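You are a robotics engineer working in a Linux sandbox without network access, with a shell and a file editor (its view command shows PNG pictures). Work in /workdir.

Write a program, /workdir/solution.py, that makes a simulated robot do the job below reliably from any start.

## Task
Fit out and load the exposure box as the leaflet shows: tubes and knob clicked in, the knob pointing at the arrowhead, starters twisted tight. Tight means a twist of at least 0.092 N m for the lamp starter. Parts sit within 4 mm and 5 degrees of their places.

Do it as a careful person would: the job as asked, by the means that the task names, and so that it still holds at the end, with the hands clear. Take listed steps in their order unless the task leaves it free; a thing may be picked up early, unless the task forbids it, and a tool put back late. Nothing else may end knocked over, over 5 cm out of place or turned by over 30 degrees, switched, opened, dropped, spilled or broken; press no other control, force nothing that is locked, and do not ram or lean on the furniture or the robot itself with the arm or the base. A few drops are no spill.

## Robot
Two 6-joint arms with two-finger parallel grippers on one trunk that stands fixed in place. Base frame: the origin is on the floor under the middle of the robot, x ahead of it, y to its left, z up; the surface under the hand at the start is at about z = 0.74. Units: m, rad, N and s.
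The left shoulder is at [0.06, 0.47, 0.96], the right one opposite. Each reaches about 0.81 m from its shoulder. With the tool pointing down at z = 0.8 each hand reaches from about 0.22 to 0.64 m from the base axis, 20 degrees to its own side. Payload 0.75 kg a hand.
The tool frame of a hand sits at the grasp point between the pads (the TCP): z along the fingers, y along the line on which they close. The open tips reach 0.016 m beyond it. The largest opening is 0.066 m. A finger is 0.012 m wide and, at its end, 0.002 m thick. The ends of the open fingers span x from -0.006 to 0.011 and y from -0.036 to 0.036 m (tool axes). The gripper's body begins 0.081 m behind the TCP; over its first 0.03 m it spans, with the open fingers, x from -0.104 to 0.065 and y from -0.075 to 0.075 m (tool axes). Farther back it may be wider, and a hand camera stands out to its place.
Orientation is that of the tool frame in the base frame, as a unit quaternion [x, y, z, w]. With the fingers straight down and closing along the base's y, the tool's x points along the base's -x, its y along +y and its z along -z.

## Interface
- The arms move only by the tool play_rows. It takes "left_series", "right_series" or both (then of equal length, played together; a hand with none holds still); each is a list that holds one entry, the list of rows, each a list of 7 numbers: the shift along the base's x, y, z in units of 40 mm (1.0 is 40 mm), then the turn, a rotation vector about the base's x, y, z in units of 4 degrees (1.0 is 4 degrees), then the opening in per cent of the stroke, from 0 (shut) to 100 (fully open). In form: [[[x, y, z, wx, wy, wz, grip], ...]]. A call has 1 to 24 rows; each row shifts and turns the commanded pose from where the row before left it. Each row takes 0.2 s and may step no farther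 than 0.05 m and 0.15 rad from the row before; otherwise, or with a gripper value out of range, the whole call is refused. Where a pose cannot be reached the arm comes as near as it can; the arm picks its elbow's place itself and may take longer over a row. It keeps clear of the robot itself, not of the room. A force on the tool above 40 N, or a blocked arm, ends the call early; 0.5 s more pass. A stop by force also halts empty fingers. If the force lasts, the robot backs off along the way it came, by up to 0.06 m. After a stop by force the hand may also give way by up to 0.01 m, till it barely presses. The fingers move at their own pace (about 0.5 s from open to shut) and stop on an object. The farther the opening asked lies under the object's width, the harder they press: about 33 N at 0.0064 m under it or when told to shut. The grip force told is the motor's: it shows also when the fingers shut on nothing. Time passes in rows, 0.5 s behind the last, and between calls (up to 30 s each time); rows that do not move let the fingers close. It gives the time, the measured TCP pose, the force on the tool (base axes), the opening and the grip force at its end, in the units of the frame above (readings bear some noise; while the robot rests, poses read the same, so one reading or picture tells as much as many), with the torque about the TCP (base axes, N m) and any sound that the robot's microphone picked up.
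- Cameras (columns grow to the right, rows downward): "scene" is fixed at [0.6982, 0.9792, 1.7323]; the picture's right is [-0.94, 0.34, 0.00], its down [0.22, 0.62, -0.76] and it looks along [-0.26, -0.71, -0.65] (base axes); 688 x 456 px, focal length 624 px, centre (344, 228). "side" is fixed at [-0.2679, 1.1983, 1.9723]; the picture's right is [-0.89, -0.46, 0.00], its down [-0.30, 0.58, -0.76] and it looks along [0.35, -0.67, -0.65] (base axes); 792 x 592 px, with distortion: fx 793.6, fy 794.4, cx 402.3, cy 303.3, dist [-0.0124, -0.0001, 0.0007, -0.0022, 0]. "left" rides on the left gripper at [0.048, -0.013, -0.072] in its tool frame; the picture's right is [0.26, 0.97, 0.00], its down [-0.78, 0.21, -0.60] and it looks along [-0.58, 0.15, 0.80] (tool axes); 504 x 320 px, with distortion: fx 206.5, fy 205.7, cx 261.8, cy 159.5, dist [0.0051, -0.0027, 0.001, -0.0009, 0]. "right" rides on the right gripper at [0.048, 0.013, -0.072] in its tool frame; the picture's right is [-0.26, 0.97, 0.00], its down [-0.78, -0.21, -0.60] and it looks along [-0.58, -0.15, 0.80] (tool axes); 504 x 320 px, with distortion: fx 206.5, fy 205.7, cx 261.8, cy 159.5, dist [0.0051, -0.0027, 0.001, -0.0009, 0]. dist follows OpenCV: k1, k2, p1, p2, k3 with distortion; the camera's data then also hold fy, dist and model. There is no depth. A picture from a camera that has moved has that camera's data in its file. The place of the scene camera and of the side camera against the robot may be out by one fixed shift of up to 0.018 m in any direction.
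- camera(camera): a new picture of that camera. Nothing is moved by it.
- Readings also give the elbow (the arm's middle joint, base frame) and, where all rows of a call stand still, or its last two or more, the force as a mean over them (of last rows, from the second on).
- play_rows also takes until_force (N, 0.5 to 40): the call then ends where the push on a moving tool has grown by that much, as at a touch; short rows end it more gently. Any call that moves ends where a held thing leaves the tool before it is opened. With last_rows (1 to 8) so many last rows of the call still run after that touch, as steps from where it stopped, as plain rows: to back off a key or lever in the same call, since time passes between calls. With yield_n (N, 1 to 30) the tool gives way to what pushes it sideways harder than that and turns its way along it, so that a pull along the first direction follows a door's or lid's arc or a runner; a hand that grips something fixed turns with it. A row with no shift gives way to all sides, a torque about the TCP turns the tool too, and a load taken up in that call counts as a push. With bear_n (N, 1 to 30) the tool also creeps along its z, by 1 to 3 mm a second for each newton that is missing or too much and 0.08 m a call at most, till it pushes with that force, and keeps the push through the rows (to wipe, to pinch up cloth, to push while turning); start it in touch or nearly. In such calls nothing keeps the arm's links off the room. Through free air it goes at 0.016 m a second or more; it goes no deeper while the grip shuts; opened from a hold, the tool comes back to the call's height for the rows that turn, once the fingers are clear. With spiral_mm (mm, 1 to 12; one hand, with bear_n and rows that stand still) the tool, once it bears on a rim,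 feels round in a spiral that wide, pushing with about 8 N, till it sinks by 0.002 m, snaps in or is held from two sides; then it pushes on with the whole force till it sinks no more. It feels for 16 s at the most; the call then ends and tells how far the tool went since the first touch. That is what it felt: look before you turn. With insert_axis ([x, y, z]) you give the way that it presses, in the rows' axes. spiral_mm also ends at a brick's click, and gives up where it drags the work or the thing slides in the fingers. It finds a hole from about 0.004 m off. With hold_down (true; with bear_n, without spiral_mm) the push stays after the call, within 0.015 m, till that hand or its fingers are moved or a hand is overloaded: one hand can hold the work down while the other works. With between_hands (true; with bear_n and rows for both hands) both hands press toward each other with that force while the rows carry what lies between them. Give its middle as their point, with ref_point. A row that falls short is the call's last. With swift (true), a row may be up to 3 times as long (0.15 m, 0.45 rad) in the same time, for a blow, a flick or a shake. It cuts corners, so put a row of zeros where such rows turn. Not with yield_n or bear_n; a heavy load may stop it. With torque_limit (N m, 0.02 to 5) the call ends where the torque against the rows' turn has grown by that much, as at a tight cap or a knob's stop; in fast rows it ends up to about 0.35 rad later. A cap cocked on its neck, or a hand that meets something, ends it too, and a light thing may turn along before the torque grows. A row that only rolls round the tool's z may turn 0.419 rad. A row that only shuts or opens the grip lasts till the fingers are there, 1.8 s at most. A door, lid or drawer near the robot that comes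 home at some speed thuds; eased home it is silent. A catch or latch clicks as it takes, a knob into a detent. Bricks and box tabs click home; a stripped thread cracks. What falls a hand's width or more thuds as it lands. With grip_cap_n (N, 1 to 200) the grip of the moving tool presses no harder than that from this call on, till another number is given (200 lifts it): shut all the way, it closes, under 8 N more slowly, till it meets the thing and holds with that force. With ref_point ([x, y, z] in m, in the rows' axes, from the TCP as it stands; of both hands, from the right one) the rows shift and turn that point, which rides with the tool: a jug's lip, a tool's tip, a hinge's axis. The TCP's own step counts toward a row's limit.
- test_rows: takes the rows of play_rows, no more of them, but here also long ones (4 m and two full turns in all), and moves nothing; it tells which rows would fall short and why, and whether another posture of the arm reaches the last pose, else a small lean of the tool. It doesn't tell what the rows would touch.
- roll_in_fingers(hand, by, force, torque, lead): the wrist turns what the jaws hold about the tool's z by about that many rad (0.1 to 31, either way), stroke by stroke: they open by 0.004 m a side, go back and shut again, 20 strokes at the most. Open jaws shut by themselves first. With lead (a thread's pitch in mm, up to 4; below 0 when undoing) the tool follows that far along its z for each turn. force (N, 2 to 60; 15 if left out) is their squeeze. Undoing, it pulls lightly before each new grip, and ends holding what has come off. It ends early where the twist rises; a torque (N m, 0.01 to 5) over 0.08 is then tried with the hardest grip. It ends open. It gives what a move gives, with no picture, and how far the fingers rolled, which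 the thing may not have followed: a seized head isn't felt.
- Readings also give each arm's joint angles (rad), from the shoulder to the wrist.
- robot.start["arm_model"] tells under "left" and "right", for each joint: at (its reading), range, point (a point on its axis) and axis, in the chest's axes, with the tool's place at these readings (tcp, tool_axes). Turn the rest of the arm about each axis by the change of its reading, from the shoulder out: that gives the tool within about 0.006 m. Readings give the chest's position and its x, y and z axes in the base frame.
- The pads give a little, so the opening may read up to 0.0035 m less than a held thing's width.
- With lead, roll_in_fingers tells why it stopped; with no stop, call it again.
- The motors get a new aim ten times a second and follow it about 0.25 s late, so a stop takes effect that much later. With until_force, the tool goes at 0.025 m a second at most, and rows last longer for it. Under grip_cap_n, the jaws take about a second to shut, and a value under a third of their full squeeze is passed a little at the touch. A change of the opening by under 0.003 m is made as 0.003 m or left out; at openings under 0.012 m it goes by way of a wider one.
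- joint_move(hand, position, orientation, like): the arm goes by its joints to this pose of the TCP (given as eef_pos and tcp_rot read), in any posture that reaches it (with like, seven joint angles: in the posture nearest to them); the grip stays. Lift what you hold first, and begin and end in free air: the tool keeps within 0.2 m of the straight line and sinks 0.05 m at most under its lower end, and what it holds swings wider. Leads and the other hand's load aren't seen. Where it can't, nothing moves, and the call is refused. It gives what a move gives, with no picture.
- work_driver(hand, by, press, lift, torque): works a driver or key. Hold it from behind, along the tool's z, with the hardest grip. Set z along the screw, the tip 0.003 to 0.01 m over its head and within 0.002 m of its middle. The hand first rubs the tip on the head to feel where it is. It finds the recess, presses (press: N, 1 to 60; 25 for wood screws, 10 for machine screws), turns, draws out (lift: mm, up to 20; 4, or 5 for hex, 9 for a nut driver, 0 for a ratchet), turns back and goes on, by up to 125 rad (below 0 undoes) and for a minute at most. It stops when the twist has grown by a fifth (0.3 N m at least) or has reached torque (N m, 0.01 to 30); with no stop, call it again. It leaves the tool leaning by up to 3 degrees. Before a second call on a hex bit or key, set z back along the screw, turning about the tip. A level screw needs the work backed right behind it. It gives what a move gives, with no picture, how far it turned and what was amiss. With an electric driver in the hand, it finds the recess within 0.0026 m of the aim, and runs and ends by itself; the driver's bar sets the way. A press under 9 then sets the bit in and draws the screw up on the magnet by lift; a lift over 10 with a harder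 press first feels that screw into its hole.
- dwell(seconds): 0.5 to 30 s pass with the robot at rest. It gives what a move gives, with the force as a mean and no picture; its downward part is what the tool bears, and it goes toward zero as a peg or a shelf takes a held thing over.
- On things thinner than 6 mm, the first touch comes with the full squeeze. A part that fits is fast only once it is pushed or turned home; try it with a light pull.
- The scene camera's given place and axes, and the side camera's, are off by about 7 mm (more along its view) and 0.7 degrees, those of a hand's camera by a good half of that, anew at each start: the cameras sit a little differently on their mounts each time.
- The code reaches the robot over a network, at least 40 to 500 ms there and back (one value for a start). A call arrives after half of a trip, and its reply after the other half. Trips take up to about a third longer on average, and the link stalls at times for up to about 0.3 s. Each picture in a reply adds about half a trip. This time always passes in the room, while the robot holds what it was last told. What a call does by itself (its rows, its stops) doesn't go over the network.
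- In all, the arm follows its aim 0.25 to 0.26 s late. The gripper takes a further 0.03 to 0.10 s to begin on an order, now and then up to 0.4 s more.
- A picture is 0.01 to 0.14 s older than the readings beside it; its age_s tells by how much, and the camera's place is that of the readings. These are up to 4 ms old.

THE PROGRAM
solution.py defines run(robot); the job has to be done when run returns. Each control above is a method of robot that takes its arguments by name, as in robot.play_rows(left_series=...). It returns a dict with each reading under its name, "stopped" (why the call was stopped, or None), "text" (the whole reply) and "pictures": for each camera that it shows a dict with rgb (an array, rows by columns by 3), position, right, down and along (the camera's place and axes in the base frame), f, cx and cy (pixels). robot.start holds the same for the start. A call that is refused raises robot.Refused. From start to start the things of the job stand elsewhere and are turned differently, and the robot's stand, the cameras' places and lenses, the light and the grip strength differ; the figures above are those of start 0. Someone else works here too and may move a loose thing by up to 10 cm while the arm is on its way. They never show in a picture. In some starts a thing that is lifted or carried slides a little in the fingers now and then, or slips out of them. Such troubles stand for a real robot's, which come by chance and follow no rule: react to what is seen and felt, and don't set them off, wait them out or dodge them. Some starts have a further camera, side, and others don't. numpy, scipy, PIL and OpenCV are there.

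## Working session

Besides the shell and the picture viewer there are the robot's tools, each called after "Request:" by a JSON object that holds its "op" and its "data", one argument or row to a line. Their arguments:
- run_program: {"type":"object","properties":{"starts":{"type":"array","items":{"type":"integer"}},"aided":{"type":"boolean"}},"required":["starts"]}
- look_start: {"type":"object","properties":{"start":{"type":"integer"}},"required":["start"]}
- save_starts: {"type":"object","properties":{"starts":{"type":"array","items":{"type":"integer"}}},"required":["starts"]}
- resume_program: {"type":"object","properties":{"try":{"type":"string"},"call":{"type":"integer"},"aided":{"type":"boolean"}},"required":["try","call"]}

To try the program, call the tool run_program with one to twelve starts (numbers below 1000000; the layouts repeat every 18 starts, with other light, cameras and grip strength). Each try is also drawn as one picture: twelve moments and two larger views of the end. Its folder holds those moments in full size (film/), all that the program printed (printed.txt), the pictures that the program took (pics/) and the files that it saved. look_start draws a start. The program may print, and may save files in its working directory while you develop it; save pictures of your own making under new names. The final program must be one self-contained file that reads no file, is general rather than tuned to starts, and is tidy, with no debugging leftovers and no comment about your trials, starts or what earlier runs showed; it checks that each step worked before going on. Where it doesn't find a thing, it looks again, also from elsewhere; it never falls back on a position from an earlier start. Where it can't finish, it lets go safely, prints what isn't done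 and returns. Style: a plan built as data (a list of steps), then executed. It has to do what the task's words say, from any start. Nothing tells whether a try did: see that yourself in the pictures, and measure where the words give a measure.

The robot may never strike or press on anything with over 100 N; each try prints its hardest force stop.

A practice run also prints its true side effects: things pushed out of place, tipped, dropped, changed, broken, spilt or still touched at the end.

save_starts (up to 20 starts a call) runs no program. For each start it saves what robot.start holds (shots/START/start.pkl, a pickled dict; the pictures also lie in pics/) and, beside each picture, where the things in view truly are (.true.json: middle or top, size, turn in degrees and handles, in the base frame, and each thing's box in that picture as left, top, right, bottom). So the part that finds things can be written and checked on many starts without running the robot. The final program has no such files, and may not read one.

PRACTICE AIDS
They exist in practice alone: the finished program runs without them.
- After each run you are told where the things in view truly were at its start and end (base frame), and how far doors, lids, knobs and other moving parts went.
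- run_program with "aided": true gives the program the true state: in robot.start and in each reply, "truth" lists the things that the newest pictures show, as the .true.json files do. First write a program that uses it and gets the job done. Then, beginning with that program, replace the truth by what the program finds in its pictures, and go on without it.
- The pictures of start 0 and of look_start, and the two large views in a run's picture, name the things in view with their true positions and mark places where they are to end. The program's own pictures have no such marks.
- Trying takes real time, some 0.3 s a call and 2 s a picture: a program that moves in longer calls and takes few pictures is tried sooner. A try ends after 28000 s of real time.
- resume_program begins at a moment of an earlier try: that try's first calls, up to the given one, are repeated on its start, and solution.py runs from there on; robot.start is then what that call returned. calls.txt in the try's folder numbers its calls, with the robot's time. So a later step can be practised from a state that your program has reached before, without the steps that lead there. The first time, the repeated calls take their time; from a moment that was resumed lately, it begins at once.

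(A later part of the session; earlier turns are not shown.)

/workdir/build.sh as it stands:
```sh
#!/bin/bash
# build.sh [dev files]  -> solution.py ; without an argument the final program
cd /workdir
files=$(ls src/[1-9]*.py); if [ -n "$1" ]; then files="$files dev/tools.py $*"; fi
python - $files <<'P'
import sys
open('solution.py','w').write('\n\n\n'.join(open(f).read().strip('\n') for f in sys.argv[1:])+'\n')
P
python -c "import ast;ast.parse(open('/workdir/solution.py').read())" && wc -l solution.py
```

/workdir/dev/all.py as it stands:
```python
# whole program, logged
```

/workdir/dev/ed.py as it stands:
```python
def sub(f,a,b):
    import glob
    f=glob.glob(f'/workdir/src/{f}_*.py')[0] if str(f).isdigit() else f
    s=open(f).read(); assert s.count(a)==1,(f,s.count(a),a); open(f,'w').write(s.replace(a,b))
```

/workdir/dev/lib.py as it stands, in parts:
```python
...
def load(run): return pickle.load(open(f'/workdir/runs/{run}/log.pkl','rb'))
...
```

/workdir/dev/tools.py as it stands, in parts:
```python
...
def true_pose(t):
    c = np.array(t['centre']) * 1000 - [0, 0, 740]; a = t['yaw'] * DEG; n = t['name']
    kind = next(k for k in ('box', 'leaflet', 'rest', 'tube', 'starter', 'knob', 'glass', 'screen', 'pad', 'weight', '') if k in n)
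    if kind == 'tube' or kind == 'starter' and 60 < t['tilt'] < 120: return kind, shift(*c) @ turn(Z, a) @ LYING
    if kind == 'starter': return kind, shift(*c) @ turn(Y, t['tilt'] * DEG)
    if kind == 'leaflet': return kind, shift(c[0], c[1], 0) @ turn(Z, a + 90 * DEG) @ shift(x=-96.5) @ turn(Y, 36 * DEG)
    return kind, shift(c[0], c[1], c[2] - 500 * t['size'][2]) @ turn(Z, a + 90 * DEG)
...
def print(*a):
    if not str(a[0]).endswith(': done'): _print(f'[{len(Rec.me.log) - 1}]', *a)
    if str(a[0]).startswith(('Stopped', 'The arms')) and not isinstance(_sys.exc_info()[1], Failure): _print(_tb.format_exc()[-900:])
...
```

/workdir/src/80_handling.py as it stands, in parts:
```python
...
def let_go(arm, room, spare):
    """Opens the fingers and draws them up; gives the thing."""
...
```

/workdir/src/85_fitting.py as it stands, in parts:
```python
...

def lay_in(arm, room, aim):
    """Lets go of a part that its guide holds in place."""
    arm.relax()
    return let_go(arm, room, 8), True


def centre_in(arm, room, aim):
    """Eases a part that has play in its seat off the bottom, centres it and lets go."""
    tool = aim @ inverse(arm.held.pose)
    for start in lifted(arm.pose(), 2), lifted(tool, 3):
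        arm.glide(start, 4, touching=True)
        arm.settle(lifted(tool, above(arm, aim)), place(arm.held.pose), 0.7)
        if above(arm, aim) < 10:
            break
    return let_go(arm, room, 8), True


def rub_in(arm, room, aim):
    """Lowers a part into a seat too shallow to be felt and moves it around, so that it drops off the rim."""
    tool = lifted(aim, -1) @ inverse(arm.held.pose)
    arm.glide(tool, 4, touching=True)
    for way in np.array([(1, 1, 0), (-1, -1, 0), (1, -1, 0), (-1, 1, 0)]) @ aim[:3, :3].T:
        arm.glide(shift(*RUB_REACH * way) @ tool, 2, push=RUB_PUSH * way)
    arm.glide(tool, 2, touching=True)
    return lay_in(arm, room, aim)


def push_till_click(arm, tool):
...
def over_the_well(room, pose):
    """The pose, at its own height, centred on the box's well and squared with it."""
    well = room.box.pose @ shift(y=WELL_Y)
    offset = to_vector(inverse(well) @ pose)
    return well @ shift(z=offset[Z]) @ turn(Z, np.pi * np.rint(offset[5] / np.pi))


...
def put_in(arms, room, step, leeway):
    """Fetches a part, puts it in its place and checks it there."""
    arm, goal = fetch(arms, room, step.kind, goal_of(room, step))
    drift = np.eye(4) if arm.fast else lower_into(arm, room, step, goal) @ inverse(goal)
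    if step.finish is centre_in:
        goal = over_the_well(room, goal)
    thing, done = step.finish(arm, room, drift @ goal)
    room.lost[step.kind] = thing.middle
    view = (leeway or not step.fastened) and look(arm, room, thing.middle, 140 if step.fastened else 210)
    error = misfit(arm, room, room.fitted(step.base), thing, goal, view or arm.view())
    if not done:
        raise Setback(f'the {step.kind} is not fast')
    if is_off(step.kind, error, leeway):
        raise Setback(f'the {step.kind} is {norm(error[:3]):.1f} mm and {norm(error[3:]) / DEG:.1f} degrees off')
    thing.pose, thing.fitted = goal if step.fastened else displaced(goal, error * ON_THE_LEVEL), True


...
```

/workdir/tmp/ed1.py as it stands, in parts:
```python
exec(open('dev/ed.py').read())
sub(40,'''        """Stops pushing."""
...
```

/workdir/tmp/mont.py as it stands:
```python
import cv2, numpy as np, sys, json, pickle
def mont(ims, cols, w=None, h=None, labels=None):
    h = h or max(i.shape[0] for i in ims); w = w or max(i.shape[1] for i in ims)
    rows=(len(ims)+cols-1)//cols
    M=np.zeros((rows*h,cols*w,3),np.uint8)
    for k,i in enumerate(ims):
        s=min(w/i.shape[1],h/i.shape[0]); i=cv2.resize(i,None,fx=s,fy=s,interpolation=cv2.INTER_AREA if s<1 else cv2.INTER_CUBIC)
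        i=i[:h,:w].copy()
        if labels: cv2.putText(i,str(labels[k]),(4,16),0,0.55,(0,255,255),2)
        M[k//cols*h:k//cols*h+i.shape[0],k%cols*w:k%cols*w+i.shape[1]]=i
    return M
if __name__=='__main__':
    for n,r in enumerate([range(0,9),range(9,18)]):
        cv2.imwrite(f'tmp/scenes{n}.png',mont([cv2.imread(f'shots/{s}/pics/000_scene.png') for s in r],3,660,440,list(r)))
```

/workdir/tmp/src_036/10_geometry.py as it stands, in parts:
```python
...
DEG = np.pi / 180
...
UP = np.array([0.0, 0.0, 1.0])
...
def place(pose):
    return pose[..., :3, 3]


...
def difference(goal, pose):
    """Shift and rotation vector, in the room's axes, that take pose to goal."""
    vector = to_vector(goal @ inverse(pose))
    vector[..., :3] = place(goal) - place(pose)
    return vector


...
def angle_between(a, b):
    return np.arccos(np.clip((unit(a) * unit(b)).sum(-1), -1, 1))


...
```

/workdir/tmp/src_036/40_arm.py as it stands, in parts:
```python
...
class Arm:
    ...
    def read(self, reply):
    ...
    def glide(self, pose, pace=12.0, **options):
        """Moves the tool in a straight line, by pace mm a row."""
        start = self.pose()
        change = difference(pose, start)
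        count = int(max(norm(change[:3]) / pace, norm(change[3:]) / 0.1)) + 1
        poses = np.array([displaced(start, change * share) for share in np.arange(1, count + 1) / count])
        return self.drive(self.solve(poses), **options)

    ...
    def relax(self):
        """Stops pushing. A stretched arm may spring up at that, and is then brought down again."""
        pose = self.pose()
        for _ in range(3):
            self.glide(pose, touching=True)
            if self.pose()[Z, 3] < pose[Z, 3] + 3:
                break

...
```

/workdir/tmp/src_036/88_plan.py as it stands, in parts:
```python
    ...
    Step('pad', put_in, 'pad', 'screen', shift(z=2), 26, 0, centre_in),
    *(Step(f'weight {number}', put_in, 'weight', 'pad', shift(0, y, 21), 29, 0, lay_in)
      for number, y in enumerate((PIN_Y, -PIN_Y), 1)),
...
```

```bash
cd /workdir && cat dev/lib.py | head -60; cat > tmp/t130.py <<'E'
exec(open('/workdir/dev/lib.py').read())
np.set_printoptions(precision=1)
for run in sorted(os.listdir('/workdir/runs')):
    if run<'030': continue
    try: log=load(run)
    except Exception: continue
    T={}; out={}
    for i,(n,kw,r,t) in enumerate(log):
        for x in r.get('truth',[]): T[true_pose(x)[0]]=x
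        st=t.get('step')
        if st in('screen','pad','weight 1','weight 2') and n=='camera' and any('misfit' in x for x in t.get('notes',[])):
            b=np.array(T['box']['centre'][:2])*1000+(0,49)
            m=[float(v) for v in [x for x in t['notes'] if 'misfit' in x][0].split()[1:] if v!='|']
            out[st]=f"{np.rint(np.array(T['screen']['centre'][:2])*1000-b).astype(int)}"+(f"{np.rint(np.array(T['pad']['centre'][:2])*1000-b).astype(int)}" if st!='screen' else '')+(f" est({m[0]:.1f},{m[1]:.1f})" if st in('screen','pad') else '')
    if out: print(run[:16].ljust(16),' | '.join(f'{k[0]} {v}' for k,v in out.items()))
E
python tmp/t130.py
```

```text
"""loads the sources as one namespace, for offline work"""
import glob as _g, pickle, json, os, time, sys
sys.path.insert(0,'/workdir/tmp')
for _f in sorted(_g.glob('/workdir/src/[1-8]*.py')): exec(compile(open(_f).read(),_f,'exec'))
from mont import mont
np.set_printoptions(precision=2,suppress=True,linewidth=200)
def load(run): return pickle.load(open(f'/workdir/runs/{run}/log.pkl','rb'))
_maps={}
def picture(run,log,i,cam):
    if run not in _maps:
        m={}
        for c in('left','right','scene','side'):
            files=sorted(_g.glob(f'/workdir/runs/{run}/pics/*_{c}.png'),key=lambda f:int(os.path.basename(f).split('_')[0]))
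            idx=[k for k,e in enumerate(log) if c in (e[2].get('pictures') or {})]
            m.update({(k,c):f for k,f in zip(idx[::-1],files[::-1])})
        _maps[run]=m
    return dict(log[i][2]['pictures'][cam],rgb=cv2.imread(_maps[run][i,cam])[:,:,::-1].copy())
def draw(v,items=(),k=2,mask=False,gamma=0.75):
    im=255*(np.clip(v.rgb[:,:,::-1],0,255)/255)**gamma
    if mask: im[...,2]+=60*(1-v.free)
    im=cv2.resize(np.clip(im,0,255).astype(np.uint8),None,fx=k,fy=k,interpolation=cv2.INTER_CUBIC)
    for kind,M in items:
        for p in (visible_edges(v,SHAPES[kind],M,())[1]+0.5)*k-0.5: cv2.circle(im,(int(p[0]*16),int(p[1]*16)),12,(0,0,255),-1,cv2.LINE_AA,4)
    return im
def show(ims,cols,w,h,labels=None): cv2.imwrite('/workdir/tmp/a.png',mont(ims,cols,w,h,labels) if labels else mont(ims,cols,w,h))
def told(p):
    M=shift(*(np.array(p['position'])*1000-[0,0,740])); M[:3,:3]=Rotation.from_matrix(np.array([p['right'],p['down'],p['along']]).T).as_matrix(); return M
def tcp(r,s):
    M=shift(*(np.array(r[s+'_eef_pos'])*1000-[0,0,740])); M[:3,:3]=Rotation.from_quat(r[s+'_tcp_rot']).as_matrix(); return M
def plot(D,w=420,h=280,title='',dots=False,x=None):
    D=np.asarray(D,float).reshape(len(D),-1); im=np.full((h,w,3),255,np.uint8); lo,hi=min(D.min(),0),max(D.max(),0)+1e-9
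    x=np.arange(len(D)) if x is None else np.asarray(x,float); xs=35+(x-x.min())/max(np.ptp(x),1e-9)*(w-45); fy=lambda y:h-12-(y-lo)/(hi-lo)*(h-30)
    st=10**np.floor(np.log10((hi-lo)/2)); st*=2 if (hi-lo)/st>10 else 1
    for y in np.arange(np.ceil(lo/st)*st,hi,st): cv2.line(im,(30,int(fy(y))),(w,int(fy(y))),(215,215,215) if abs(y)>1e-9 else (0,0,0)); cv2.putText(im,f'{y:g}'[:5],(0,int(fy(y))+4),0,.38,(0,0,0))
    for c,d in zip([(0,0,220),(0,160,0),(220,0,0),(0,170,220),(200,0,200),(120,120,120)],D.T):
        P=np.c_[xs,fy(d)].astype(np.int32)
        if dots:
            for p in P: cv2.circle(im,tuple(p),2,c,-1)
        else: cv2.polylines(im,[P],False,c,1,cv2.LINE_AA)
    cv2.putText(im,f'{title} x:{x.min():.3g}..{x.max():.3g}',(40,12),0,.45,(0,0,0)); return im
exec(open('/workdir/dev/tools.py').read().split('def true_pose')[1].split('def extra')[0].join(['def true_pose','']))
_casts={}
def cast_of(run,log,side):
    if (run,side) not in _casts:
        c=[view_at(run,log,i,0).own_cast() for i in [i for i,e in enumerate(log) if e[0]=='camera' and e[1]['camera']==side][:18]]
        _casts[run,side]=np.median([x for x in c if x is not None],0)
    return _casts[run,side]
def views(run,whats,log=None):
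    """(view, tags, true things in the estimated world) with the final calibration"""
    log=log or load(run); cal={t['side']:t['cal'] for _,_,_,t in log if 'cal' in t}
    tb=[true_pose(t)[1] for e in log for t in e[2].get('truth',[]) if 'box' in t['name']][0]; W=views.W=cal["right"][3]@inverse(tb)
    for i,(n,kw,r,t) in enumerate(log):
        if n=='camera' and t.get('what') in whats:
            zero,base,mount=cal[t['side']][:3]; v=View(picture(run,log,i,t['side']),base@forward(t['joints']+zero)@mount,cast_of(run,log,t['side']))
            for side,part in product((-1,1),(np.vstack([FINGER_TIP,FINGER_WAIST,FINGER_ROOT]),KNUCKLE)): v.cover(transform(inverse(mount),on_finger(part,t['gap'],side)))
            T=[true_pose(x) for x in r['truth']]
            yield v,t,[Thing(k,W@M) for k,M in T if k in SHAPES]
def crop(v,items,k=3,pad=12):
    uv=np.vstack([v.project(transform(M,SHAPES[kd].points)) for kd,M in items]); lo=np.clip(uv.min(0)-pad,0,v.size-8).astype(int)*k; hi=np.clip(uv.max(0)+pad,8,v.size).astype(int)*k
    return draw(v,items,k)[lo[1]:hi[1],lo[0]:hi[0]]
030_start200     s [0 0] est(-0.1,-0.7) | p [ 1 -1][0 1] est(-0.4,0.7) | w [ 1 -1][1 1] | w [0 0][0 1]
030_start204     s [0 1] est(-0.2,1.3) | p [0 1][1 0] est(0.7,0.6) | w [0 1][1 0] | w [0 1][1 0]
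030_start207     s [1 1] est(0.4,1.1) | p [0 0][-1 -1] est(-0.5,0.2) | w [0 1][0 1] | w [0 1][0 1]
030_start208     s [0 1] est(0.6,0.6) | p [0 1][0 0] est(0.2,0.2) | w [0 1][0 1] | w [2 2][2 2]
030_start209     s [0 0] est(0.0,0.1) | p [0 0][0 0] est(-0.1,0.3) | w [0 0][0 0] | w [-1  0][0 0]
030_start210     s [0 0] est(0.1,-0.1) | p [1 0][0 0] est(-0.6,0.3) | w [1 0][1 1] | w [1 0][1 1]
031_start211     s [-1  1] est(-1.0,1.2) | p [0 1][-1  0] est(-1.5,0.5) | w [0 1][0 0] | w [0 1][0 0]
031_start212     s [0 0] est(0.7,0.2) | p [0 0][ 0 -1] est(0.9,-0.1) | w [ 0 -1][-1  0] | w [ 1 -1][ 0 -1]
031_start213     s [0 0] est(-0.1,-0.4) | p [ 0 -1][0 0] est(-0.5,1.2) | w [ 0 -1][-1  1] | w [ 0 -1][0 1]
031_start214     s [1 1] est(0.9,0.9) | p [1 0][0 0] est(0.1,1.2) | w [1 0][0 0] | w [1 1][1 1]
031_start215     s [0 0] est(-0.1,0.3) | p [1 2][1 0] est(-0.3,-0.5) | w [1 2][1 1] | w [1 2][2 1]
031_start216     s [ 0 -1] est(-0.3,-0.0) | p [ 0 -1][0 0] est(-0.3,1.0) | w [-1  0][0 2] | w [-1  0][0 2]
033_start217     s [0 1] est(0.0,1.0) | p [0 1][-1  0] est(-0.7,0.2) | w [0 1][1 4] | w [0 1][1 4]
033_start219     s [ 0 -1] est(0.6,0.6) | p [ 1 -1][ 2 -2] est(1.5,0.3) | w [2 1][3 0] | w [2 1][3 0]
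033_start220     s [-1 -1] est(-0.3,-1.0) | p [ 0 -2][-1  0] est(-0.7,0.5) | w [-1 -2][-1  0] | w [-1 -2][-1  0]
033_start221     s [0 0] est(-0.4,0.9) | p [ 1 -1][ 2 -2] est(0.3,0.4) | w [ 1 -1][ 2 -1] | w [ 1 -1][ 2 -1]
033_start223     s [0 0] est(0.2,0.5) | p [0 0][-1 -2] est(-0.4,-1.2) | w [-2 -3][-1 -3] | w [-2 -3][-1 -3]
033_start224     s [ 0 -1] est(0.6,-1.5) | p [0 1][0 0] est(0.5,-2.0) | w [1 1][1 1] | w [1 1][2 0]
034_start5006    s [0 1] est(-0.3,0.8) | p [0 1][0 0] est(0.1,0.2) | w [0 1][ 1 -1] | w [0 1][ 1 -1]
034_start5008    s [ 0 -1] est(-0.2,-1.0) | p [ 1 -2][ 1 -1] est(0.6,-0.6) | w [ 1 -2][ 2 -1] | w [ 0 -1][ 1 -1]
034_start5010    s [1 1] est(0.2,0.8) | p [1 1][ 0 -2] est(0.0,-0.8) | w [1 1][ 1 -2] | w [1 1][ 1 -2]
034_start5015    s [-1  1] est(-0.4,-0.3) | p [-1  0][0 1] est(-0.0,0.5) | w [-1  0][0 1] | w [0 1][0 2]
034_start5017    s [1 1] est(-0.1,-0.7) | p [1 1][0 1] est(-0.8,-0.4) | w [0 0][ 1 -1] | w [0 0][ 1 -1]
034_start5018    s [0 0] est(0.1,-0.5) | p [0 0][ 0 -1] est(-0.1,-1.2) | w [0 0][ 0 -1] | w [0 0][ 0 -1]
036_start700002  s [0 0] est(-0.3,-0.3) | p [0 0][1 0] est(1.2,0.0) | w [0 0][1 0] | w [0 1][2 2]
036_start700011  s [ 0 -1] est(0.2,-0.3) | p [0 0][-1  0] est(-1.1,0.5) | w [1 1][-1  1] | w [1 0][-1  1]
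036_start700012  s [1 0] est(-0.5,0.0) | p [1 0][ 2 -1] est(0.3,-0.6) | w [1 0][ 1 -1] | w [1 1][1 1]
036_start700014  s [-1 -1] est(-0.0,-1.4) | p [-1 -1][-1  1] est(-0.5,-0.3) | w [-1 -1][0 0] | w [-1 -1][0 0]
036_start700018  s [-1 -2] est(-0.1,-2.1) | p [-1 -2][ 1 -1] est(0.8,-1.2) | w [-1 -2][ 1 -1] | w [ 0 -1][2 1]
036_start700019  s [0 0] est(-0.0,-1.2) | p [-1 -1][0 1] est(0.1,0.6) | w [0 0][-2  1] | w [0 1][-1  3]
037_start302     s [1 0] est(0.4,0.6) | p [1 0][1 0] est(0.4,0.5) | w [ 2 -1][ 3 -3] | w [ 2 -1][ 3 -3]
037_start308     s [0 0] est(0.7,-0.0) | p [0 0][0 1] est(0.1,0.5) | w [0 1][0 2] | w [0 1][0 1]
037_start311     s [0 1] est(0.2,0.4) | p [ 1 -1][ 2 -1] est(1.2,0.4) | w [ 1 -1][3 1] | w [ 1 -1][3 1]
037_start318     s [-1  0] est(-0.1,-0.6) | p [ 0 -1][0 0] est(-0.1,0.0) | w [ 0 -1][0 0] | w [ 0 -1][ 0 -1]
037_start321     s [1 2] est(0.5,0.7) | p [1 1][0 0] est(-0.3,0.1) | w [1 1][0 0] | w [1 2][1 1]
037_start327     s [ 0 -1] est(0.0,0.2) | p [ 0 -1][ 0 -2] est(-0.0,-0.4) | w [0 0][ 0 -1] | w [0 0][ 0 -1]
```

```bash
cd /workdir && for r in 033_start217 037_start302 033_start223 036_start700019 037_start311; do echo == $r; python dev/tr.py $r "weight 1" | cut -c1-200 | tail -13; done
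```

```text
== 033_start217
== 037_start302
== 033_start223
== 036_start700019
== 037_start311
```

```bash
cd /workdir && cat dev/tr.py | head -30; cat > tmp/t131.py <<'E'
exec(open('/workdir/dev/lib.py').read())
np.set_printoptions(precision=1)
for run in sys.argv[2:]:
    log=load(run); T={}; print('==',run)
    for i,(n,kw,r,t) in enumerate(log):
        for x in r.get('truth',[]): T[true_pose(x)[0]]=x
        if t.get('step')==sys.argv[1] and any(s in t['stack'] for s in('lower_into','lay_in','centre_in')):
            b=np.array(T['box']['centre'][:2])*1000+(0,49)
            h=t.get('held'); P=t['pose']@h[1] if h and n!='camera' else None
            e=difference(t['pose'],t['goal'])[:3] if 'goal' in t else ''
            print(i,t['side'][0],'>'.join(t['stack'][-2:]),'' if P is None else place(P),'err',e,'tilt',round(angle_between(t['pose'][:3,Z],-UP)/DEG) if n!='camera' else '','elbow',round(t['joints'][2],2),'pad',np.rint(np.array(T['pad']['centre'][:2])*1000-b),T['pad']['yaw'])
E
python tmp/t131.py "weight 1" 033_start217 037_start302 033_start223 036_start700019 037_start311 033_start219
```

```text
"""trace: python dev/tr.py RUN [first last | step]"""
exec(open('/workdir/dev/lib.py').read())
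np.set_printoptions(precision=1)
run=sys.argv[1]; log=load(run) if run!='mock' else pickle.load(open('/workdir/tmp/log.pkl','rb'))
a=sys.argv[2:]
tb=[true_pose(t)[1] for e in log for t in e[2].get('truth',[]) if 'box' in t['name']]; eb=[t['box'] for *_,t in log if 'box' in t]
W=eb[0]@inverse(tb[0]) if tb and eb else None
def V(v,d=1): return '('+','.join(f'{x:.{d}f}' for x in v)+')'
if not a:
    last=None
    for i,(n,kw,r,t) in enumerate(log):
        if t.get('step')!=last: last=t.get('step'); print(f"\n{i} t={r.get('time_s',0):.0f} cpu={t.get('cpu',0):.0f} {last}:",end=' ')
        for x in t.get('notes',[]): print(f'[{i}]',x,end=' ')
        if r.get('stopped'): print(f'[{i}] STOP',r['stopped'][:40],end=' ')
    print(); sys.exit()
for i,(n,kw,r,t) in enumerate(log):
    if not (int(a[0])<=i<=int(a[1]) if a[0].isdigit() else t.get('step','').replace(' ','')==a[0]): continue
    st='>'.join(x for x in t.get('stack',[])[-4:] if x not in('command','drive','run','persist','carry_out','put_in','view')); s=t.get('side')
    o=f'{i} {s and s[0]} {st}'
    if n=='play_rows' and 'pose' not in t: continue
    if n=='play_rows':
        o+=' '+V(place(t['pose']))
        if 'goal' in t: o+=' err'+V(place(t['pose'])-place(t['goal']))
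        if np.any(t.get('push',0)): o+=f" push{-t['push'][2]:.0f}"
        if 'travel' not in st: o+=' F'+V(r[s+'_contact_force'],0)+f" g{1000*r[s+'_finger_gap']:.1f}"
        if 'twist' in st: o+=f" Tz{r[s+'_wrist_torque'][2]:.2f} j6 {t['joints'][5]/DEG:.0f}"
        if t['held'] and 'travel' not in st: o+=' held'+V(place(t['pose']@t['held'][1]))
        if t['held'] and 'travel' not in st and W is not None and r.get('truth'):
            P=t['pose']@t['held'][1]; T=[(W@true_pose(x)[1],x['tilt']) for x in r['truth'] if true_pose(x)[0]==t['held'][0]]
            if T: M,tl=min(T,key=lambda M:norm(place(M[0])-place(P))); o+=' true'+V(place(M))+f' {tl:.0f}'+(f' yaw{np.arctan2(M[1,0],M[0,0])/DEG:.0f}/{np.arctan2(P[1,0],P[0,0])/DEG:.0f}' if t['held'][0] in('knob','screen','pad','glass') else '')
== 033_start217
398 r drive>command [382.7   9.9 129.2] err [-1.7  0.5  4.2] tilt 1 elbow 0.63 pad [-1.  0.] 90.0
399 r drive>command [383.    9.3 111. ] err [-1.4  0.   2. ] tilt 0 elbow 0.66 pad [-1.  0.] 90.0
400 r look_in_hand>view  err  tilt  elbow 0.66 pad [-1.  0.] 90.0
401 r drive>command [385.    9.7 115.5] err [0.6 0.2 5.1] tilt 0 elbow 0.64 pad [-1.  0.] 90.0
402 r drive>command [386.5  13.8 103.3] err [2.  4.  6.1] tilt 0 elbow 0.61 pad [0. 1.] 90.0
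403 r drive>command [386.7  14.  103. ] err [ 0.1  0.2 -0.3] tilt 0 elbow 0.61 pad [0. 1.] 90.0
404 r drive>command [384.5   8.7 106.7] err [ 0.2 -0.5 -2.3] tilt 1 elbow 0.6 pad [0. 1.] 90.0
405 r look_in_hand>view  err  tilt  elbow 0.6 pad [0. 1.] 90.0
406 r drive>command [385.6  12.  107.2] err [0.5 1.4 0.6] tilt 0 elbow 0.6 pad [0. 1.] 90.0
407 r drive>command [384.9  10.1 107.8] err [-0.2 -0.3  0.6] tilt 1 elbow 0.6 pad [0. 1.] 90.0
408 r drive>command [383.8   9.8  93.1] err [-1.3 -0.6 -4.4] tilt 1 elbow 0.65 pad [0. 1.] 90.0
409 r drive>command [386.1  12.9  88.8] err [ 1.   2.4 -1.6] tilt 0 elbow 0.64 pad [1. 2.] 91.0
410 r drive>command [386.4  12.6  74.3] err [1.4 2.  2.4] tilt 1 elbow 0.66 pad [1. 3.] 91.0
411 r drive>command [386.2  14.4  78.8] err [-0.2  1.7  4.5] tilt 0 elbow 0.64 pad [1. 4.] 91.0
412 r grip>command [386.9  15.3  79.4] err  tilt 0 elbow 0.64 pad [1. 4.] 91.0
413 r drive>command  err [ 0.4 -0.4 -4.8] tilt 0 elbow 0.49 pad [1. 4.] 91.0
== 037_start302Traceback (most recent call last):
  File "/workdir/tmp/t131.py", line 11, in <module>
    print(i,t['side'][0],'>'.join(t['stack'][-2:]),'' if P is None else place(P),'err',e,'tilt',round(angle_between(t['pose'][:3,Z],-UP)/DEG) if n!='camera' else '','elbow',round(t['joints'][2],2),'pad',np.rint(np.array(T['pad']['centre'][:2])*1000-b),T['pad']['yaw'])
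            ~^^^^^^^^
KeyError: 'side'
```

```bash
cd /workdir && sed -i "s/if t.get('step')==sys.argv\[1\] and/if 'side' in t and t.get('step')==sys.argv[1] and/; s/'>'.join(t\['stack'\]\[-2:\])/'>'.join([x for x in t['stack'] if x not in('drive','command')][-2:])/" tmp/t131.py && python tmp/t131.py "weight 1" 037_start302 033_start223 036_start700019 037_start311 033_start219
```

```text
== 037_start302
476 l lower_into>travel [485.8  66.1 126.1] err [0.4 2.1 1. ] tilt 2 elbow 0.6 pad [1. 0.] -90.0
477 l lower_into>glide [486.   64.9 109. ] err [ 0.6  0.5 -0. ] tilt 1 elbow 0.58 pad [1. 0.] -90.0
478 l look_in_hand>view  err  tilt  elbow 0.58 pad [1. 0.] -90.0
479 l settle>glide [485.1  66.8 113.8] err [1.5 1.5 6.2] tilt 4 elbow 0.32 pad [1. 0.] -90.0
480 l settle>nudge [484.   64.  104.9] err [-0.5 -0.2 -8.8] tilt 3 elbow 0.34 pad [1. 0.] -90.0
481 l settle>glide [480.2  67.8 111.6] err [-2.2  1.6 -1.7] tilt 4 elbow 0.34 pad [1. 0.] -90.0
482 l settle>glide [481.8  66.8 115.1] err [-0.8  0.7  1.8] tilt 4 elbow 0.32 pad [1. 0.] -90.0
483 l settle>glide [482.2  67.  115.4] err [-0.3  0.8  0.9] tilt 4 elbow 0.32 pad [1. 0.] -90.0
484 l settle>glide [481.5  68.  115.2] err [-0.9  1.6  0.4] tilt 4 elbow 0.3 pad [1. 0.] -90.0
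485 l sinks_in>glide [485.2  65.  104.6] err [0.5 0.9 6.7] tilt 4 elbow 0.33 pad [ 1. -1.] -90.0
486 l sinks_in>glide [484.8  65.5 104.3] err [-0.4  0.5 -0.3] tilt 4 elbow 0.36 pad [ 1. -1.] -90.0
487 l lower_into>glide [482.   68.1 101.9] err [-1.8  2.1 -6.7] tilt 5 elbow 0.32 pad [ 1. -1.] -90.0
488 l look_in_hand>view  err  tilt  elbow 0.32 pad [ 1. -1.] -90.0
489 l settle>glide [484.7  64.9 109.9] err [ 0.  -0.4  4.3] tilt 4 elbow 0.28 pad [ 1. -1.] -90.0
490 l settle>nudge [483.5  65.9 100.2] err [-1.8  1.3 -9.7] tilt 4 elbow 0.34 pad [ 1. -1.] -90.0
491 l settle>glide [484.6  64.8 118.2] err [ 0.3 -0.8  8.6] tilt 3 elbow 0.31 pad [ 1. -1.] -90.0
492 l settle>nudge [485.6  63.7 119.3] err [ 0.2 -0.7  1.2] tilt 3 elbow 0.29 pad [ 1. -1.] -90.0
493 l settle>nudge [485.   67.6 115. ] err [-0.4  3.  -4.4] tilt 4 elbow 0.35 pad [ 1. -1.] -90.0
494 l settle>glide [483.4  67.5 123. ] err [0.5 0.5 4.4] tilt 3 elbow 0.31 pad [ 1. -1.] -90.0
495 l sinks_in>glide [487.3  62.1  98.3] err [ 1.7 -2.   2.5] tilt 3 elbow 0.19 pad [ 1. -1.] -90.0
496 l sinks_in>glide [482.7  66.   87.7] err [ -4.1   3.5 -10.6] tilt 5 elbow 0.23 pad [-4.  5.] -90.0
497 l sinks_in>glide [485.   64.4  89.3] err [-0.3 -0.   0.5] tilt 4 elbow 0.22 pad [-3.  3.] -89.0
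498 l sinks_in>glide [486.4  63.2  75. ] err [ 0.9 -1.1  4.6] tilt 4 elbow 0.36 pad [-1.  1.] -88.0
499 l relax>glide [488.3  61.3  86.8] err [ 1.7 -1.7 11.9] tilt 3 elbow 0.32 pad [ 0. -1.] -88.0
500 l relax>glide [487.4  62.3  78.2] err [ 0.9 -0.9  3.3] tilt 3 elbow 0.33 pad [ 0. -1.] -88.0
501 l relax>glide [489.6  60.   97.2] err [ 2.8 -2.9 22.2] tilt 3 elbow 0.23 pad [ 3. -3.] -88.0
502 l let_go>grip [490.5  59.1  98.1] err  tilt 3 elbow 0.26 pad [ 3. -3.] -88.0
503 l let_go>glide  err [ 0.8 -0.9  3. ] tilt 2 elbow 0.26 pad [ 3. -3.] -88.0
== 033_start223
385 r lower_into>travel [379.5   9.7 129.8] err [-2.1  1.2  4.8] tilt 0 elbow 0.67 pad [-1. -2.] -89.0
386 r lower_into>glide [379.7   7.7 105.5] err [-1.9 -0.6 -3.5] tilt 1 elbow 0.7 pad [-1. -2.] -89.0
387 r look_in_hand>view  err  tilt  elbow 0.7 pad [-1. -2.] -89.0
388 r settle>nudge [381.8   7.1 106.6] err [ 0.4 -0.2  0.6] tilt 1 elbow 0.7 pad [-1. -2.] -89.0
389 r sinks_in>glide [380.7   7.3 100.3] err [-0.6  0.1  3.1] tilt 0 elbow 0.74 pad [-1. -2.] -90.0
390 r sinks_in>glide [379.6   5.8  94.6] err [-0.9 -1.4 -5.7] tilt 1 elbow 0.74 pad [-2. -3.] -90.0
391 r sinks_in>glide [380.    6.3  94.6] err [-1.2 -0.8  4.4] tilt 1 elbow 0.74 pad [-2. -3.] -90.0
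392 r sinks_in>glide [378.1   3.4  88.6] err [-1.7 -2.6 -6. ] tilt 2 elbow 0.75 pad [-3. -5.] -90.0
393 r sinks_in>glide [380.6   7.9  74.6] err [-0.6  0.6  3. ] tilt 0 elbow 0.78 pad [-1. -3.] -90.0
394 r relax>glide [379.4   6.8  74.7] err [-1.1 -0.9  0. ] tilt 1 elbow 0.78 pad [-1. -3.] -90.0
395 r let_go>grip [380.    6.8  75.8] err  tilt 0 elbow 0.78 pad [-1. -3.] -90.0
396 r let_go>glide  err [-0.1 -0.4  6.3] tilt 0 elbow 0.68 pad [-1. -3.] -90.0
== 036_start700019
479 r lower_into>travel [390.4  48.  131.8] err [1.1 5.6 6.7] tilt 14 elbow 0.75 pad [0. 1.] 90.0
480 r lower_into>glide [387.6  41.  108.4] err [-1.6 -0.8 -0.5] tilt 12 elbow 0.82 pad [0. 1.] 90.0
481 r look_in_hand>view  err  tilt  elbow 0.82 pad [0. 1.] 90.0
482 r settle>glide [386.3  42.4 106.7] err [-1.8  0.3 -0.5] tilt 14 elbow 0.88 pad [-2.  0.] 91.0
483 r settle>nudge [388.4  41.8 104.5] err [ 0.  -0.4 -2.1] tilt 14 elbow 0.89 pad [-2.  0.] 91.0
484 r sinks_in>glide [388.5  43.4 102.7] err [0.1 1.1 5.4] tilt 15 elbow 0.9 pad [-2.  0.] 91.0
485 r sinks_in>glide [388.2  43.6 102.7] err [-0.3  0.2  0.1] tilt 15 elbow 0.9 pad [-2.  0.] 91.0
486 r lower_into>glide [389.   42.9 110.9] err [-0.2  1.1  1.9] tilt 14 elbow 0.87 pad [-2.  0.] 91.0
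487 r look_in_hand>view  err  tilt  elbow 0.87 pad [-2.  0.] 91.0
488 r settle>glide [385.2  42.4 107.9] err [-0.8  0.8  0.8] tilt 15 elbow 0.89 pad [-2.  0.] 91.0
489 r settle>nudge [387.1  41.8 107.8] err [1.  0.2 0.1] tilt 14 elbow 0.89 pad [-2.  0.] 91.0
490 r settle>nudge [384.8  40.7 107.5] err [-1.  -0.7 -0.2] tilt 14 elbow 0.89 pad [-2.  0.] 91.0
491 r settle>nudge [386.1  42.1 109.9] err [0.1 0.6 2.2] tilt 15 elbow 0.89 pad [-2.  0.] 91.0
492 r sinks_in>glide [385.6  40.6  93.6] err [-0.3 -0.8 -3.6] tilt 14 elbow 0.91 pad [-3.  0.] 91.0
493 r sinks_in>glide [386.4  41.5  89.2] err [ 0.5 -0.  -1. ] tilt 14 elbow 0.91 pad [-3.  0.] 91.0
494 r sinks_in>glide [387.5  43.1  74.7] err [1.4 1.5 3. ] tilt 15 elbow 0.93 pad [-2.  1.] 91.0
495 r relax>glide [386.7  43.7  74.9] err [-0.7  0.6  0.2] tilt 15 elbow 0.93 pad [-2.  1.] 91.0
496 r let_go>grip [387.4  43.9  74.4] err  tilt 15 elbow 0.93 pad [-2.  1.] 91.0
497 r let_go>glide  err [ 0.1 -0.4  1.3] tilt 15 elbow 0.85 pad [-2.  1.] 91.0
== 037_start311
541 r lower_into>travel [439.8  65.9 133.3] err [1.2 2.6 8.2] tilt 26 elbow 0.76 pad [ 2. -1.] -90.0
542 r lower_into>glide [436.7  63.3 109. ] err [-1.8  0.1 -0. ] tilt 25 elbow 0.82 pad [ 2. -1.] -90.0
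543 r look_in_hand>view  err  tilt  elbow 0.82 pad [ 2. -1.] -90.0
544 r settle>glide [439.   64.  110.6] err [-0.6  1.5  1.3] tilt 23 elbow 0.73 pad [ 2. -1.] -90.0
545 r settle>nudge [440.8  60.3 110.7] err [ 1.1 -2.3  0.6] tilt 23 elbow 0.73 pad [ 2. -1.] -90.0
546 r settle>nudge [438.9  62.7 109.7] err [-0.6  0.3 -1.6] tilt 23 elbow 0.74 pad [ 2. -1.] -90.0
547 r sinks_in>glide [440.4  64.3  97.9] err [ 0.8  1.7 -1.4] tilt 23 elbow 0.74 pad [3. 1.] -90.0
548 r sinks_in>glide [440.3  63.7  94.3] err [0.7 1.2 2. ] tilt 23 elbow 0.76 pad [3. 1.] -90.0
549 r sinks_in>glide [439.9  63.8  75.8] err [0.2 1.2 1.9] tilt 24 elbow 0.8 pad [3. 1.] -90.0
550 r relax>glide [439.9  64.1  75.3] err [ 0.1  0.3 -0.5] tilt 24 elbow 0.8 pad [3. 1.] -90.0
551 r let_go>grip [440.2  64.5  76.1] err  tilt 24 elbow 0.79 pad [3. 1.] -90.0
552 r let_go>glide  err [-0.3  0.1 -1.8] tilt 24 elbow 0.71 pad [3. 1.] -90.0
== 033_start219
429 r lower_into>travel [431.4  62.7 130.5] err [-2.1  1.2  5.5] tilt 26 elbow 0.82 pad [ 2. -2.] -90.0
430 r lower_into>glide [434.5  61.1 108.5] err [ 0.8 -0.2 -0.5] tilt 25 elbow 0.84 pad [ 2. -2.] -90.0
431 r look_in_hand>view  err  tilt  elbow 0.84 pad [ 2. -2.] -90.0
432 r settle>nudge [432.6  59.4 107.9] err [-1.1 -0.8  0.1] tilt 24 elbow 0.84 pad [ 2. -2.] -90.0
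433 r settle>nudge [434.8  60.5 110. ] err [1.1 0.7 1.8] tilt 24 elbow 0.84 pad [ 2. -2.] -90.0
434 r settle>nudge [434.1  61.6 110.4] err [0.4 1.5 0.7] tilt 25 elbow 0.84 pad [ 2. -2.] -90.0
435 r settle>nudge [433.1  59.3 109.3] err [-0.6 -0.8 -0.4] tilt 24 elbow 0.84 pad [ 2. -2.] -90.0
436 r settle>nudge [435.4  61.9 113.1] err [1.6 2.  3.5] tilt 25 elbow 0.83 pad [ 2. -2.] -90.0
437 r settle>nudge [433.4  60.1 112.1] err [-0.4 -0.1 -0.1] tilt 24 elbow 0.83 pad [ 2. -2.] -90.0
438 r sinks_in>glide [435.6  62.8 102.8] err [1.8 2.6 5.2] tilt 24 elbow 0.81 pad [3. 0.] -90.0
439 r sinks_in>glide [434.3  58.8  90.1] err [ -1.1  -3.5 -12.5] tilt 23 elbow 0.81 pad [ 2. -2.] -91.0
440 r sinks_in>glide [433.7  61.   89. ] err [ 0.   1.  -1.5] tilt 23 elbow 0.82 pad [ 2. -1.] -91.0
441 r sinks_in>glide [435.3  62.1  75.1] err [1.6 2.1 3.1] tilt 24 elbow 0.83 pad [3. 0.] -90.0
442 r relax>glide [435.   62.4  75.7] err [-0.3  0.2  0.6] tilt 24 elbow 0.83 pad [3. 0.] -90.0
443 r let_go>grip [435.4  63.8  77.7] err  tilt 24 elbow 0.82 pad [3. 0.] -90.0
444 r let_go>glide  err [ 1.5  0.8 -1. ] tilt 24 elbow 0.72 pad [3. 0.] -90.0
```

```bash
cd /workdir && cp -r src tmp/src_037 && python - <<'E'
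exec(open('dev/ed.py').read())
sub(85, '''def lay_in(arm, room, aim):
    """Lets go of a part that its guide holds in place."""
    arm.relax()
    return let_go(arm, room, 8), True


''', '')
sub(85, """    arm.glide(tool, 2, touching=True)
    return lay_in(arm, room, aim)
""", """    arm.glide(tool, 2, touching=True)
    arm.relax()
    return let_go(arm, room, 8), True
""")
sub(85, """    if step.finish is centre_in:
        goal = over_the_well(room, goal)
""", """    if step.kind == 'pad':
        goal = over_the_well(room, goal)
""")
sub(85, '''"""Eases a part that has play in its seat off the bottom, centres it and lets go."""''',
 '''"""Eases a part off the bottom of its seat, centres it, with what it has dragged along, and lets go."""''')
sub(88, "29, 0, lay_in)", "29, 0, centre_in)")
E
./build.sh dev/all.py && timeout 500 python dev/mock.py 0 2>&1 | tail -5; awk 'length>120' src/*.py | head
```

```text
2106 solution.py
time 687.4000000000142 cpu 111 calls 393
```

Request:
{"op": "run_program", "data": {
  "starts": [343,348,349,354,357,360],
  "aided": true
}}

```text
start 343: the program ran to its end; ended at 772 s after 457 calls; force stops 0; side effects: none; picture: runs/038_start343/film.png
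truly, at the start (base frame, m): framed glass middle [0.539, 0.394, 0.749], turned 14.0 degrees; pink coated screen middle [0.288, 0.298, 0.754], turned -114.0 degrees; pressure pad middle [0.252, -0.292, 0.765], turned -92.0 degrees; red ring weight middle [0.254, -0.405, 0.75], turned -91.0 degrees; red ring weight middle [0.388, -0.385, 0.75], turned -72.0 degrees; lamp tube middle [0.45, -0.306, 0.753], turned -90.0 degrees; lamp starter middle [0.529, -0.138, 0.75], turned 102.0 degrees; lamp tube middle [0.486, -0.307, 0.753], turned -90.0 degrees; lamp starter middle [0.454, -0.206, 0.758], turned -117.0 degrees; lamp tube middle [0.632, -0.306, 0.748], turned 110.0 degrees; lamp starter middle [0.386, -0.227, 0.75], turned -9.0 degrees; timer knob middle [0.484, -0.479, 0.748], turned -92.0 degrees; tube rest middle [0.487, -0.307, 0.746], turned -90.0 degrees; exposure box middle [0.385, 0.001, 0.767], turned -90.0 degrees; exposure leaflet middle [0.665, 0.037, 0.873], turned -92.0 degrees
truly, at the end (base frame, m): framed glass middle [0.386, 0.05, 0.795], turned -90.0 degrees; pink coated screen middle [0.386, 0.051, 0.805], turned 90.0 degrees; pressure pad middle [0.385, 0.052, 0.818], turned 90.0 degrees; red ring weight middle [0.385, 0.094, 0.824], turned 158.0 degrees; red ring weight middle [0.385, 0.009, 0.824], turned -26.0 degrees; lamp tube middle [0.427, 0.05, 0.762], turned -90.0 degrees; lamp starter middle [0.44, -0.092, 0.78], turned -177.0 degrees; lamp tube middle [0.385, 0.05, 0.762], turned -90.0 degrees; lamp starter middle [0.395, -0.092, 0.78], turned 158.0 degrees; lamp tube middle [0.343, 0.05, 0.762], turned 90.0 degrees; lamp starter middle [0.35, -0.092, 0.78], turned -162.0 degrees; timer knob middle [0.327, -0.133, 0.783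], turned -90.0 degrees; tube rest middle [0.488, -0.307, 0.746], turned -91.0 degrees
time 772.0 cpu 56 calls 458

start 348: the program ran to its end; ended at 1016 s after 585 calls; force stops 0; side effects: none; picture: runs/038_start348/film.png
truly, at the start (base frame, m): framed glass middle [0.701, 0.44, 0.749], turned 157.0 degrees; pink coated screen middle [0.417, 0.52, 0.754], turned 114.0 degrees; pressure pad middle [0.343, -0.192, 0.765], turned 106.0 degrees; red ring weight middle [0.539, -0.321, 0.75], turned -105.0 degrees; red ring weight middle [0.337, 0.077, 0.75], turned -70.0 degrees; lamp tube middle [0.554, -0.2, 0.753], turned -86.0 degrees; lamp starter middle [0.442, -0.133, 0.75], turned 56.0 degrees; lamp tube middle [0.59, -0.197, 0.753], turned -86.0 degrees; lamp starter middle [0.596, -0.1, 0.75], turned -173.0 degrees; lamp tube middle [0.689, -0.226, 0.748], turned 93.0 degrees; lamp starter middle [0.494, -0.23, 0.75], turned 98.0 degrees; timer knob middle [0.44, -0.292, 0.748], turned 98.0 degrees; tube rest middle [0.59, -0.197, 0.746], turned -86.0 degrees; exposure box middle [0.485, 0.101, 0.767], turned -90.0 degrees
truly, at the end (base frame, m): framed glass middle [0.484, 0.149, 0.795], turned -90.0 degrees; pink coated screen middle [0.485, 0.151, 0.805], turned -90.0 degrees; pressure pad middle [0.485, 0.15, 0.818], turned 89.0 degrees; red ring weight middle [0.485, 0.108, 0.824], turned -54.0 degrees; red ring weight middle [0.485, 0.192, 0.824], turned -85.0 degrees; lamp tube middle [0.527, 0.15, 0.762], turned -90.0 degrees; lamp starter middle [0.494, 0.008, 0.78], turned 59.0 degrees; lamp tube middle [0.485, 0.15, 0.762], turned -90.0 degrees; lamp starter middle [0.539, 0.008, 0.78], turned 70.0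 degrees; lamp tube middle [0.443, 0.15, 0.762], turned 90.0 degrees; lamp starter middle [0.449, 0.008, 0.78], turned 161.0 degrees; timer knob middle [0.426, -0.033, 0.783], turned -89.0 degrees
[154] tube 3, attempt 1: the fingers met something at the tube
time 1015.9 cpu 74 calls 586

start 349: the program ran to its end; ended at 1087 s after 577 calls; force stops 1, the hardest at 40 N; side effects: none; picture: runs/038_start349/film.png
truly, at the start (base frame, m): framed glass middle [0.573, 0.377, 0.749], turned -99.0 degrees; pink coated screen middle [0.353, 0.364, 0.754], turned 59.0 degrees; pressure pad middle [0.247, -0.282, 0.765], turned 94.0 degrees; red ring weight middle [0.351, -0.401, 0.75], turned 47.0 degrees; red ring weight middle [0.524, -0.444, 0.75], turned -93.0 degrees; lamp tube middle [0.433, -0.322, 0.753], turned -74.0 degrees; lamp starter middle [0.344, -0.202, 0.75], turned -147.0 degrees; lamp tube middle [0.468, -0.312, 0.753], turned -74.0 degrees; lamp starter middle [0.459, -0.208, 0.758], turned -78.0 degrees; lamp tube middle [0.654, -0.293, 0.748], turned 85.0 degrees; lamp starter middle [0.335, -0.325, 0.75], turned 77.0 degrees; timer knob middle [0.459, -0.474, 0.748], turned -46.0 degrees; exposure box middle [0.385, 0.001, 0.767], turned -90.0 degrees; tube rest middle [0.468, -0.312, 0.746], turned -74.0 degrees
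truly, at the end (base frame, m): framed glass middle [0.386, 0.049, 0.795], turned -90.0 degrees; pink coated screen middle [0.385, 0.049, 0.805], turned -90.0 degrees; pressure pad middle [0.385, 0.049, 0.818], turned -90.0 degrees; red ring weight middle [0.385, 0.007, 0.824], turned 84.0 degrees; red ring weight middle [0.386, 0.091, 0.824], turned -85.0 degrees; lamp tube middle [0.385, 0.05, 0.762], turned -90.0 degrees; lamp starter middle [0.395, -0.092, 0.78], turned -127.0 degrees; lamp tube middle [0.427, 0.05, 0.762], turned -90.0 degrees; lamp starter middle [0.44, -0.092, 0.78], turned 162.0 degrees; lamp tube middle [0.343, 0.05, 0.762], turned 90.0 degrees; lamp starter middle [0.35, -0.092, 0.78], turned -159.0 degrees; timer knob middle [0.327, -0.133, 0.783], turned -90.0 degrees; tube rest middle [0.467, -0.312, 0.746], turned -74.0 degrees
[172] tube 2, attempt 1: the tube is not fast
[562] centring, attempt 1: the pad or the screen was 2.5 mm off
time 1087.2 cpu 68 calls 578

start 354: the program ran to its end; ended at 1029 s after 562 calls; force stops 0; side effects: none; picture: runs/038_start354/film.png
truly, at the start (base frame, m): framed glass middle [0.61, 0.496, 0.749], turned -46.0 degrees; pink coated screen middle [0.363, 0.429, 0.754], turned 68.0 degrees; pressure pad middle [0.307, -0.213, 0.765], turned -88.0 degrees; red ring weight middle [0.359, -0.345, 0.75], turned 100.0 degrees; red ring weight middle [0.543, -0.314, 0.75], turned -105.0 degrees; lamp tube middle [0.47, -0.159, 0.753], turned -93.0 degrees; lamp starter middle [0.364, -0.094, 0.758], turned -99.0 degrees; lamp tube middle [0.506, -0.161, 0.753], turned -93.0 degrees; lamp starter middle [0.275, -0.099, 0.75], turned -10.0 degrees; lamp tube middle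 [0.542, -0.163, 0.753], turned -93.0 degrees; lamp starter middle [0.479, -0.286, 0.75], turned -84.0 degrees; timer knob middle [0.4, -0.265, 0.748], turned 1.0 degrees; tube rest middle [0.507, -0.161, 0.746], turned -93.0 degrees; exposure box middle [0.435, 0.101, 0.767], turned -90.0 degrees
truly, at the end (base frame, m): framed glass middle [0.436, 0.149, 0.795], turned -90.0 degrees; pink coated screen middle [0.434, 0.149, 0.805], turned -90.0 degrees; pressure pad middle [0.435, 0.149, 0.818], turned -90.0 degrees; red ring weight middle [0.435, 0.107, 0.824], turned 140.0 degrees; red ring weight middle [0.434, 0.191, 0.824], turned -54.0 degrees; lamp tube middle [0.477, 0.15, 0.762], turned -90.0 degrees; lamp starter middle [0.49, 0.008, 0.78], turned 108.0 degrees; lamp tube middle [0.435, 0.15, 0.762], turned -90.0 degrees; lamp starter middle [0.445, 0.008, 0.78], turned -166.0 degrees; lamp tube middle [0.393, 0.15, 0.762], turned -90.0 degrees; lamp starter middle [0.4, 0.008, 0.78], turned 166.0 degrees; timer knob middle [0.378, -0.033, 0.783], turned -91.0 degrees
[547] centring, attempt 1: the pad or the screen was 2.6 mm off
time 1029.0 cpu 66 calls 563

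start 357: the program ran to its end; ended at 1083 s after 589 calls; force stops 0; side effects: none; picture: runs/038_start357/film.png
truly, at the start (base frame, m): framed glass middle [0.583, 0.472, 0.749], turned -60.0 degrees; pink coated screen middle [0.338, 0.438, 0.754], turned -13.0 degrees; pressure pad middle [0.295, -0.162, 0.765], turned -93.0 degrees; red ring weight middle [0.289, -0.318, 0.75], turned -15.0 degrees; red ring weight middle [0.651, -0.235, 0.75], turned 81.0 degrees; lamp tube middle [0.478, -0.233, 0.753], turned -58.0 degrees; lamp starter middle [0.395, -0.098, 0.75], turned -149.0 degrees; lamp tube middle [0.509, -0.214, 0.753], turned -58.0 degrees; lamp starter middle [0.373, -0.168, 0.75], turned -96.0 degrees; lamp tube middle [0.539, -0.195, 0.753], turned -58.0 degrees; lamp starter middle [0.388, -0.306, 0.75], turned -132.0 degrees; timer knob middle [0.415, -0.377, 0.748], turned -19.0 degrees; tube rest middle [0.509, -0.214, 0.746], turned -58.0 degrees; exposure box middle [0.435, 0.101, 0.767], turned -90.0 degrees; exposure leaflet middle [0.683, 0.109, 0.873], turned -96.0 degrees
truly, at the end (base frame, m): framed glass middle [0.436, 0.15, 0.795], turned -90.0 degrees; pink coated screen middle [0.434, 0.151, 0.805], turned -90.0 degrees; pressure pad middle [0.434, 0.149, 0.818], turned -90.0 degrees; red ring weight middle [0.434, 0.107, 0.824], turned -11.0 degrees; red ring weight middle [0.433, 0.192, 0.824], turned -173.0 degrees; lamp tube middle [0.393, 0.15, 0.762], turned 90.0 degrees; lamp starter middle [0.4, 0.008, 0.78], turned 114.0 degrees; lamp tube middle [0.435, 0.15, 0.762], turned 90.0 degrees; lamp starter middle [0.49, 0.008, 0.78], turned 42.0 degrees; lamp tube middle [0.477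, 0.15, 0.762], turned 90.0 degrees; lamp starter middle [0.445, 0.008, 0.78], turned 77.0 degrees; timer knob middle [0.377, -0.033, 0.783], turned -90.0 degrees; tube rest middle [0.507, -0.215, 0.746], turned -59.0 degrees
[233] starter 1, attempt 1: the hand cannot take the starter to its place as it lies in the fingers
time 1082.9 cpu 71 calls 590

start 360: the program ran to its end; ended at 799 s after 488 calls; force stops 0; side effects: none; picture: runs/038_start360/film.png
truly, at the start (base frame, m): framed glass middle [0.557, 0.316, 0.749], turned -170.0 degrees; pink coated screen middle [0.288, 0.374, 0.754], turned 105.0 degrees; pressure pad middle [0.236, -0.295, 0.765], turned -94.0 degrees; red ring weight middle [0.486, -0.538, 0.75], turned -110.0 degrees; red ring weight middle [0.26, -0.442, 0.75], turned -105.0 degrees; lamp tube middle [0.445, -0.353, 0.753], turned -111.0 degrees; lamp starter middle [0.312, -0.279, 0.75], turned 87.0 degrees; lamp tube middle [0.479, -0.366, 0.753], turned -111.0 degrees; lamp starter middle [0.354, -0.256, 0.758], turned -60.0 degrees; lamp tube middle [0.61, -0.426, 0.748], turned 88.0 degrees; lamp starter middle [0.374, -0.393, 0.75], turned -161.0 degrees; timer knob middle [0.355, -0.517, 0.748], turned 97.0 degrees; exposure box middle [0.385, -0.049, 0.767], turned -90.0 degrees; tube rest middle [0.479, -0.366, 0.746], turned -111.0 degrees; exposure leaflet middle [0.631, -0.058, 0.873], turned -92.0 degrees
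truly, at the end (base frame, m): framed glass middle [0.386, 0.0, 0.795], turned -90.0 degrees; pink coated screen middle [0.384, -0.001, 0.805], turned -90.0 degrees; pressure pad middle [0.385, 0.0, 0.818], turned -90.0 degrees; red ring weight middle [0.385, -0.042, 0.824], turned -51.0 degrees; red ring weight middle [0.385, 0.041, 0.824], turned 157.0 degrees; lamp tube middle [0.427, 0.0, 0.762], turned -90.0 degrees; lamp starter middle [0.395, -0.142, 0.78], turned -147.0 degrees; lamp tube middle [0.385, 0.0, 0.762], turned -90.0 degrees; lamp starter middle [0.44, -0.142, 0.78], turned -155.0 degrees; lamp tube middle [0.343, 0.0, 0.762], turned 90.0 degrees; lamp starter middle [0.35, -0.142, 0.78], turned -145.0 degrees; timer knob middle [0.327, -0.183, 0.783], turned -89.0 degrees; tube rest middle [0.474, -0.366, 0.746], turned -111.0 degrees
[473] centring, attempt 1: the pad or the screen was 3.9 mm off
time 798.6 cpu 58 calls 489
```

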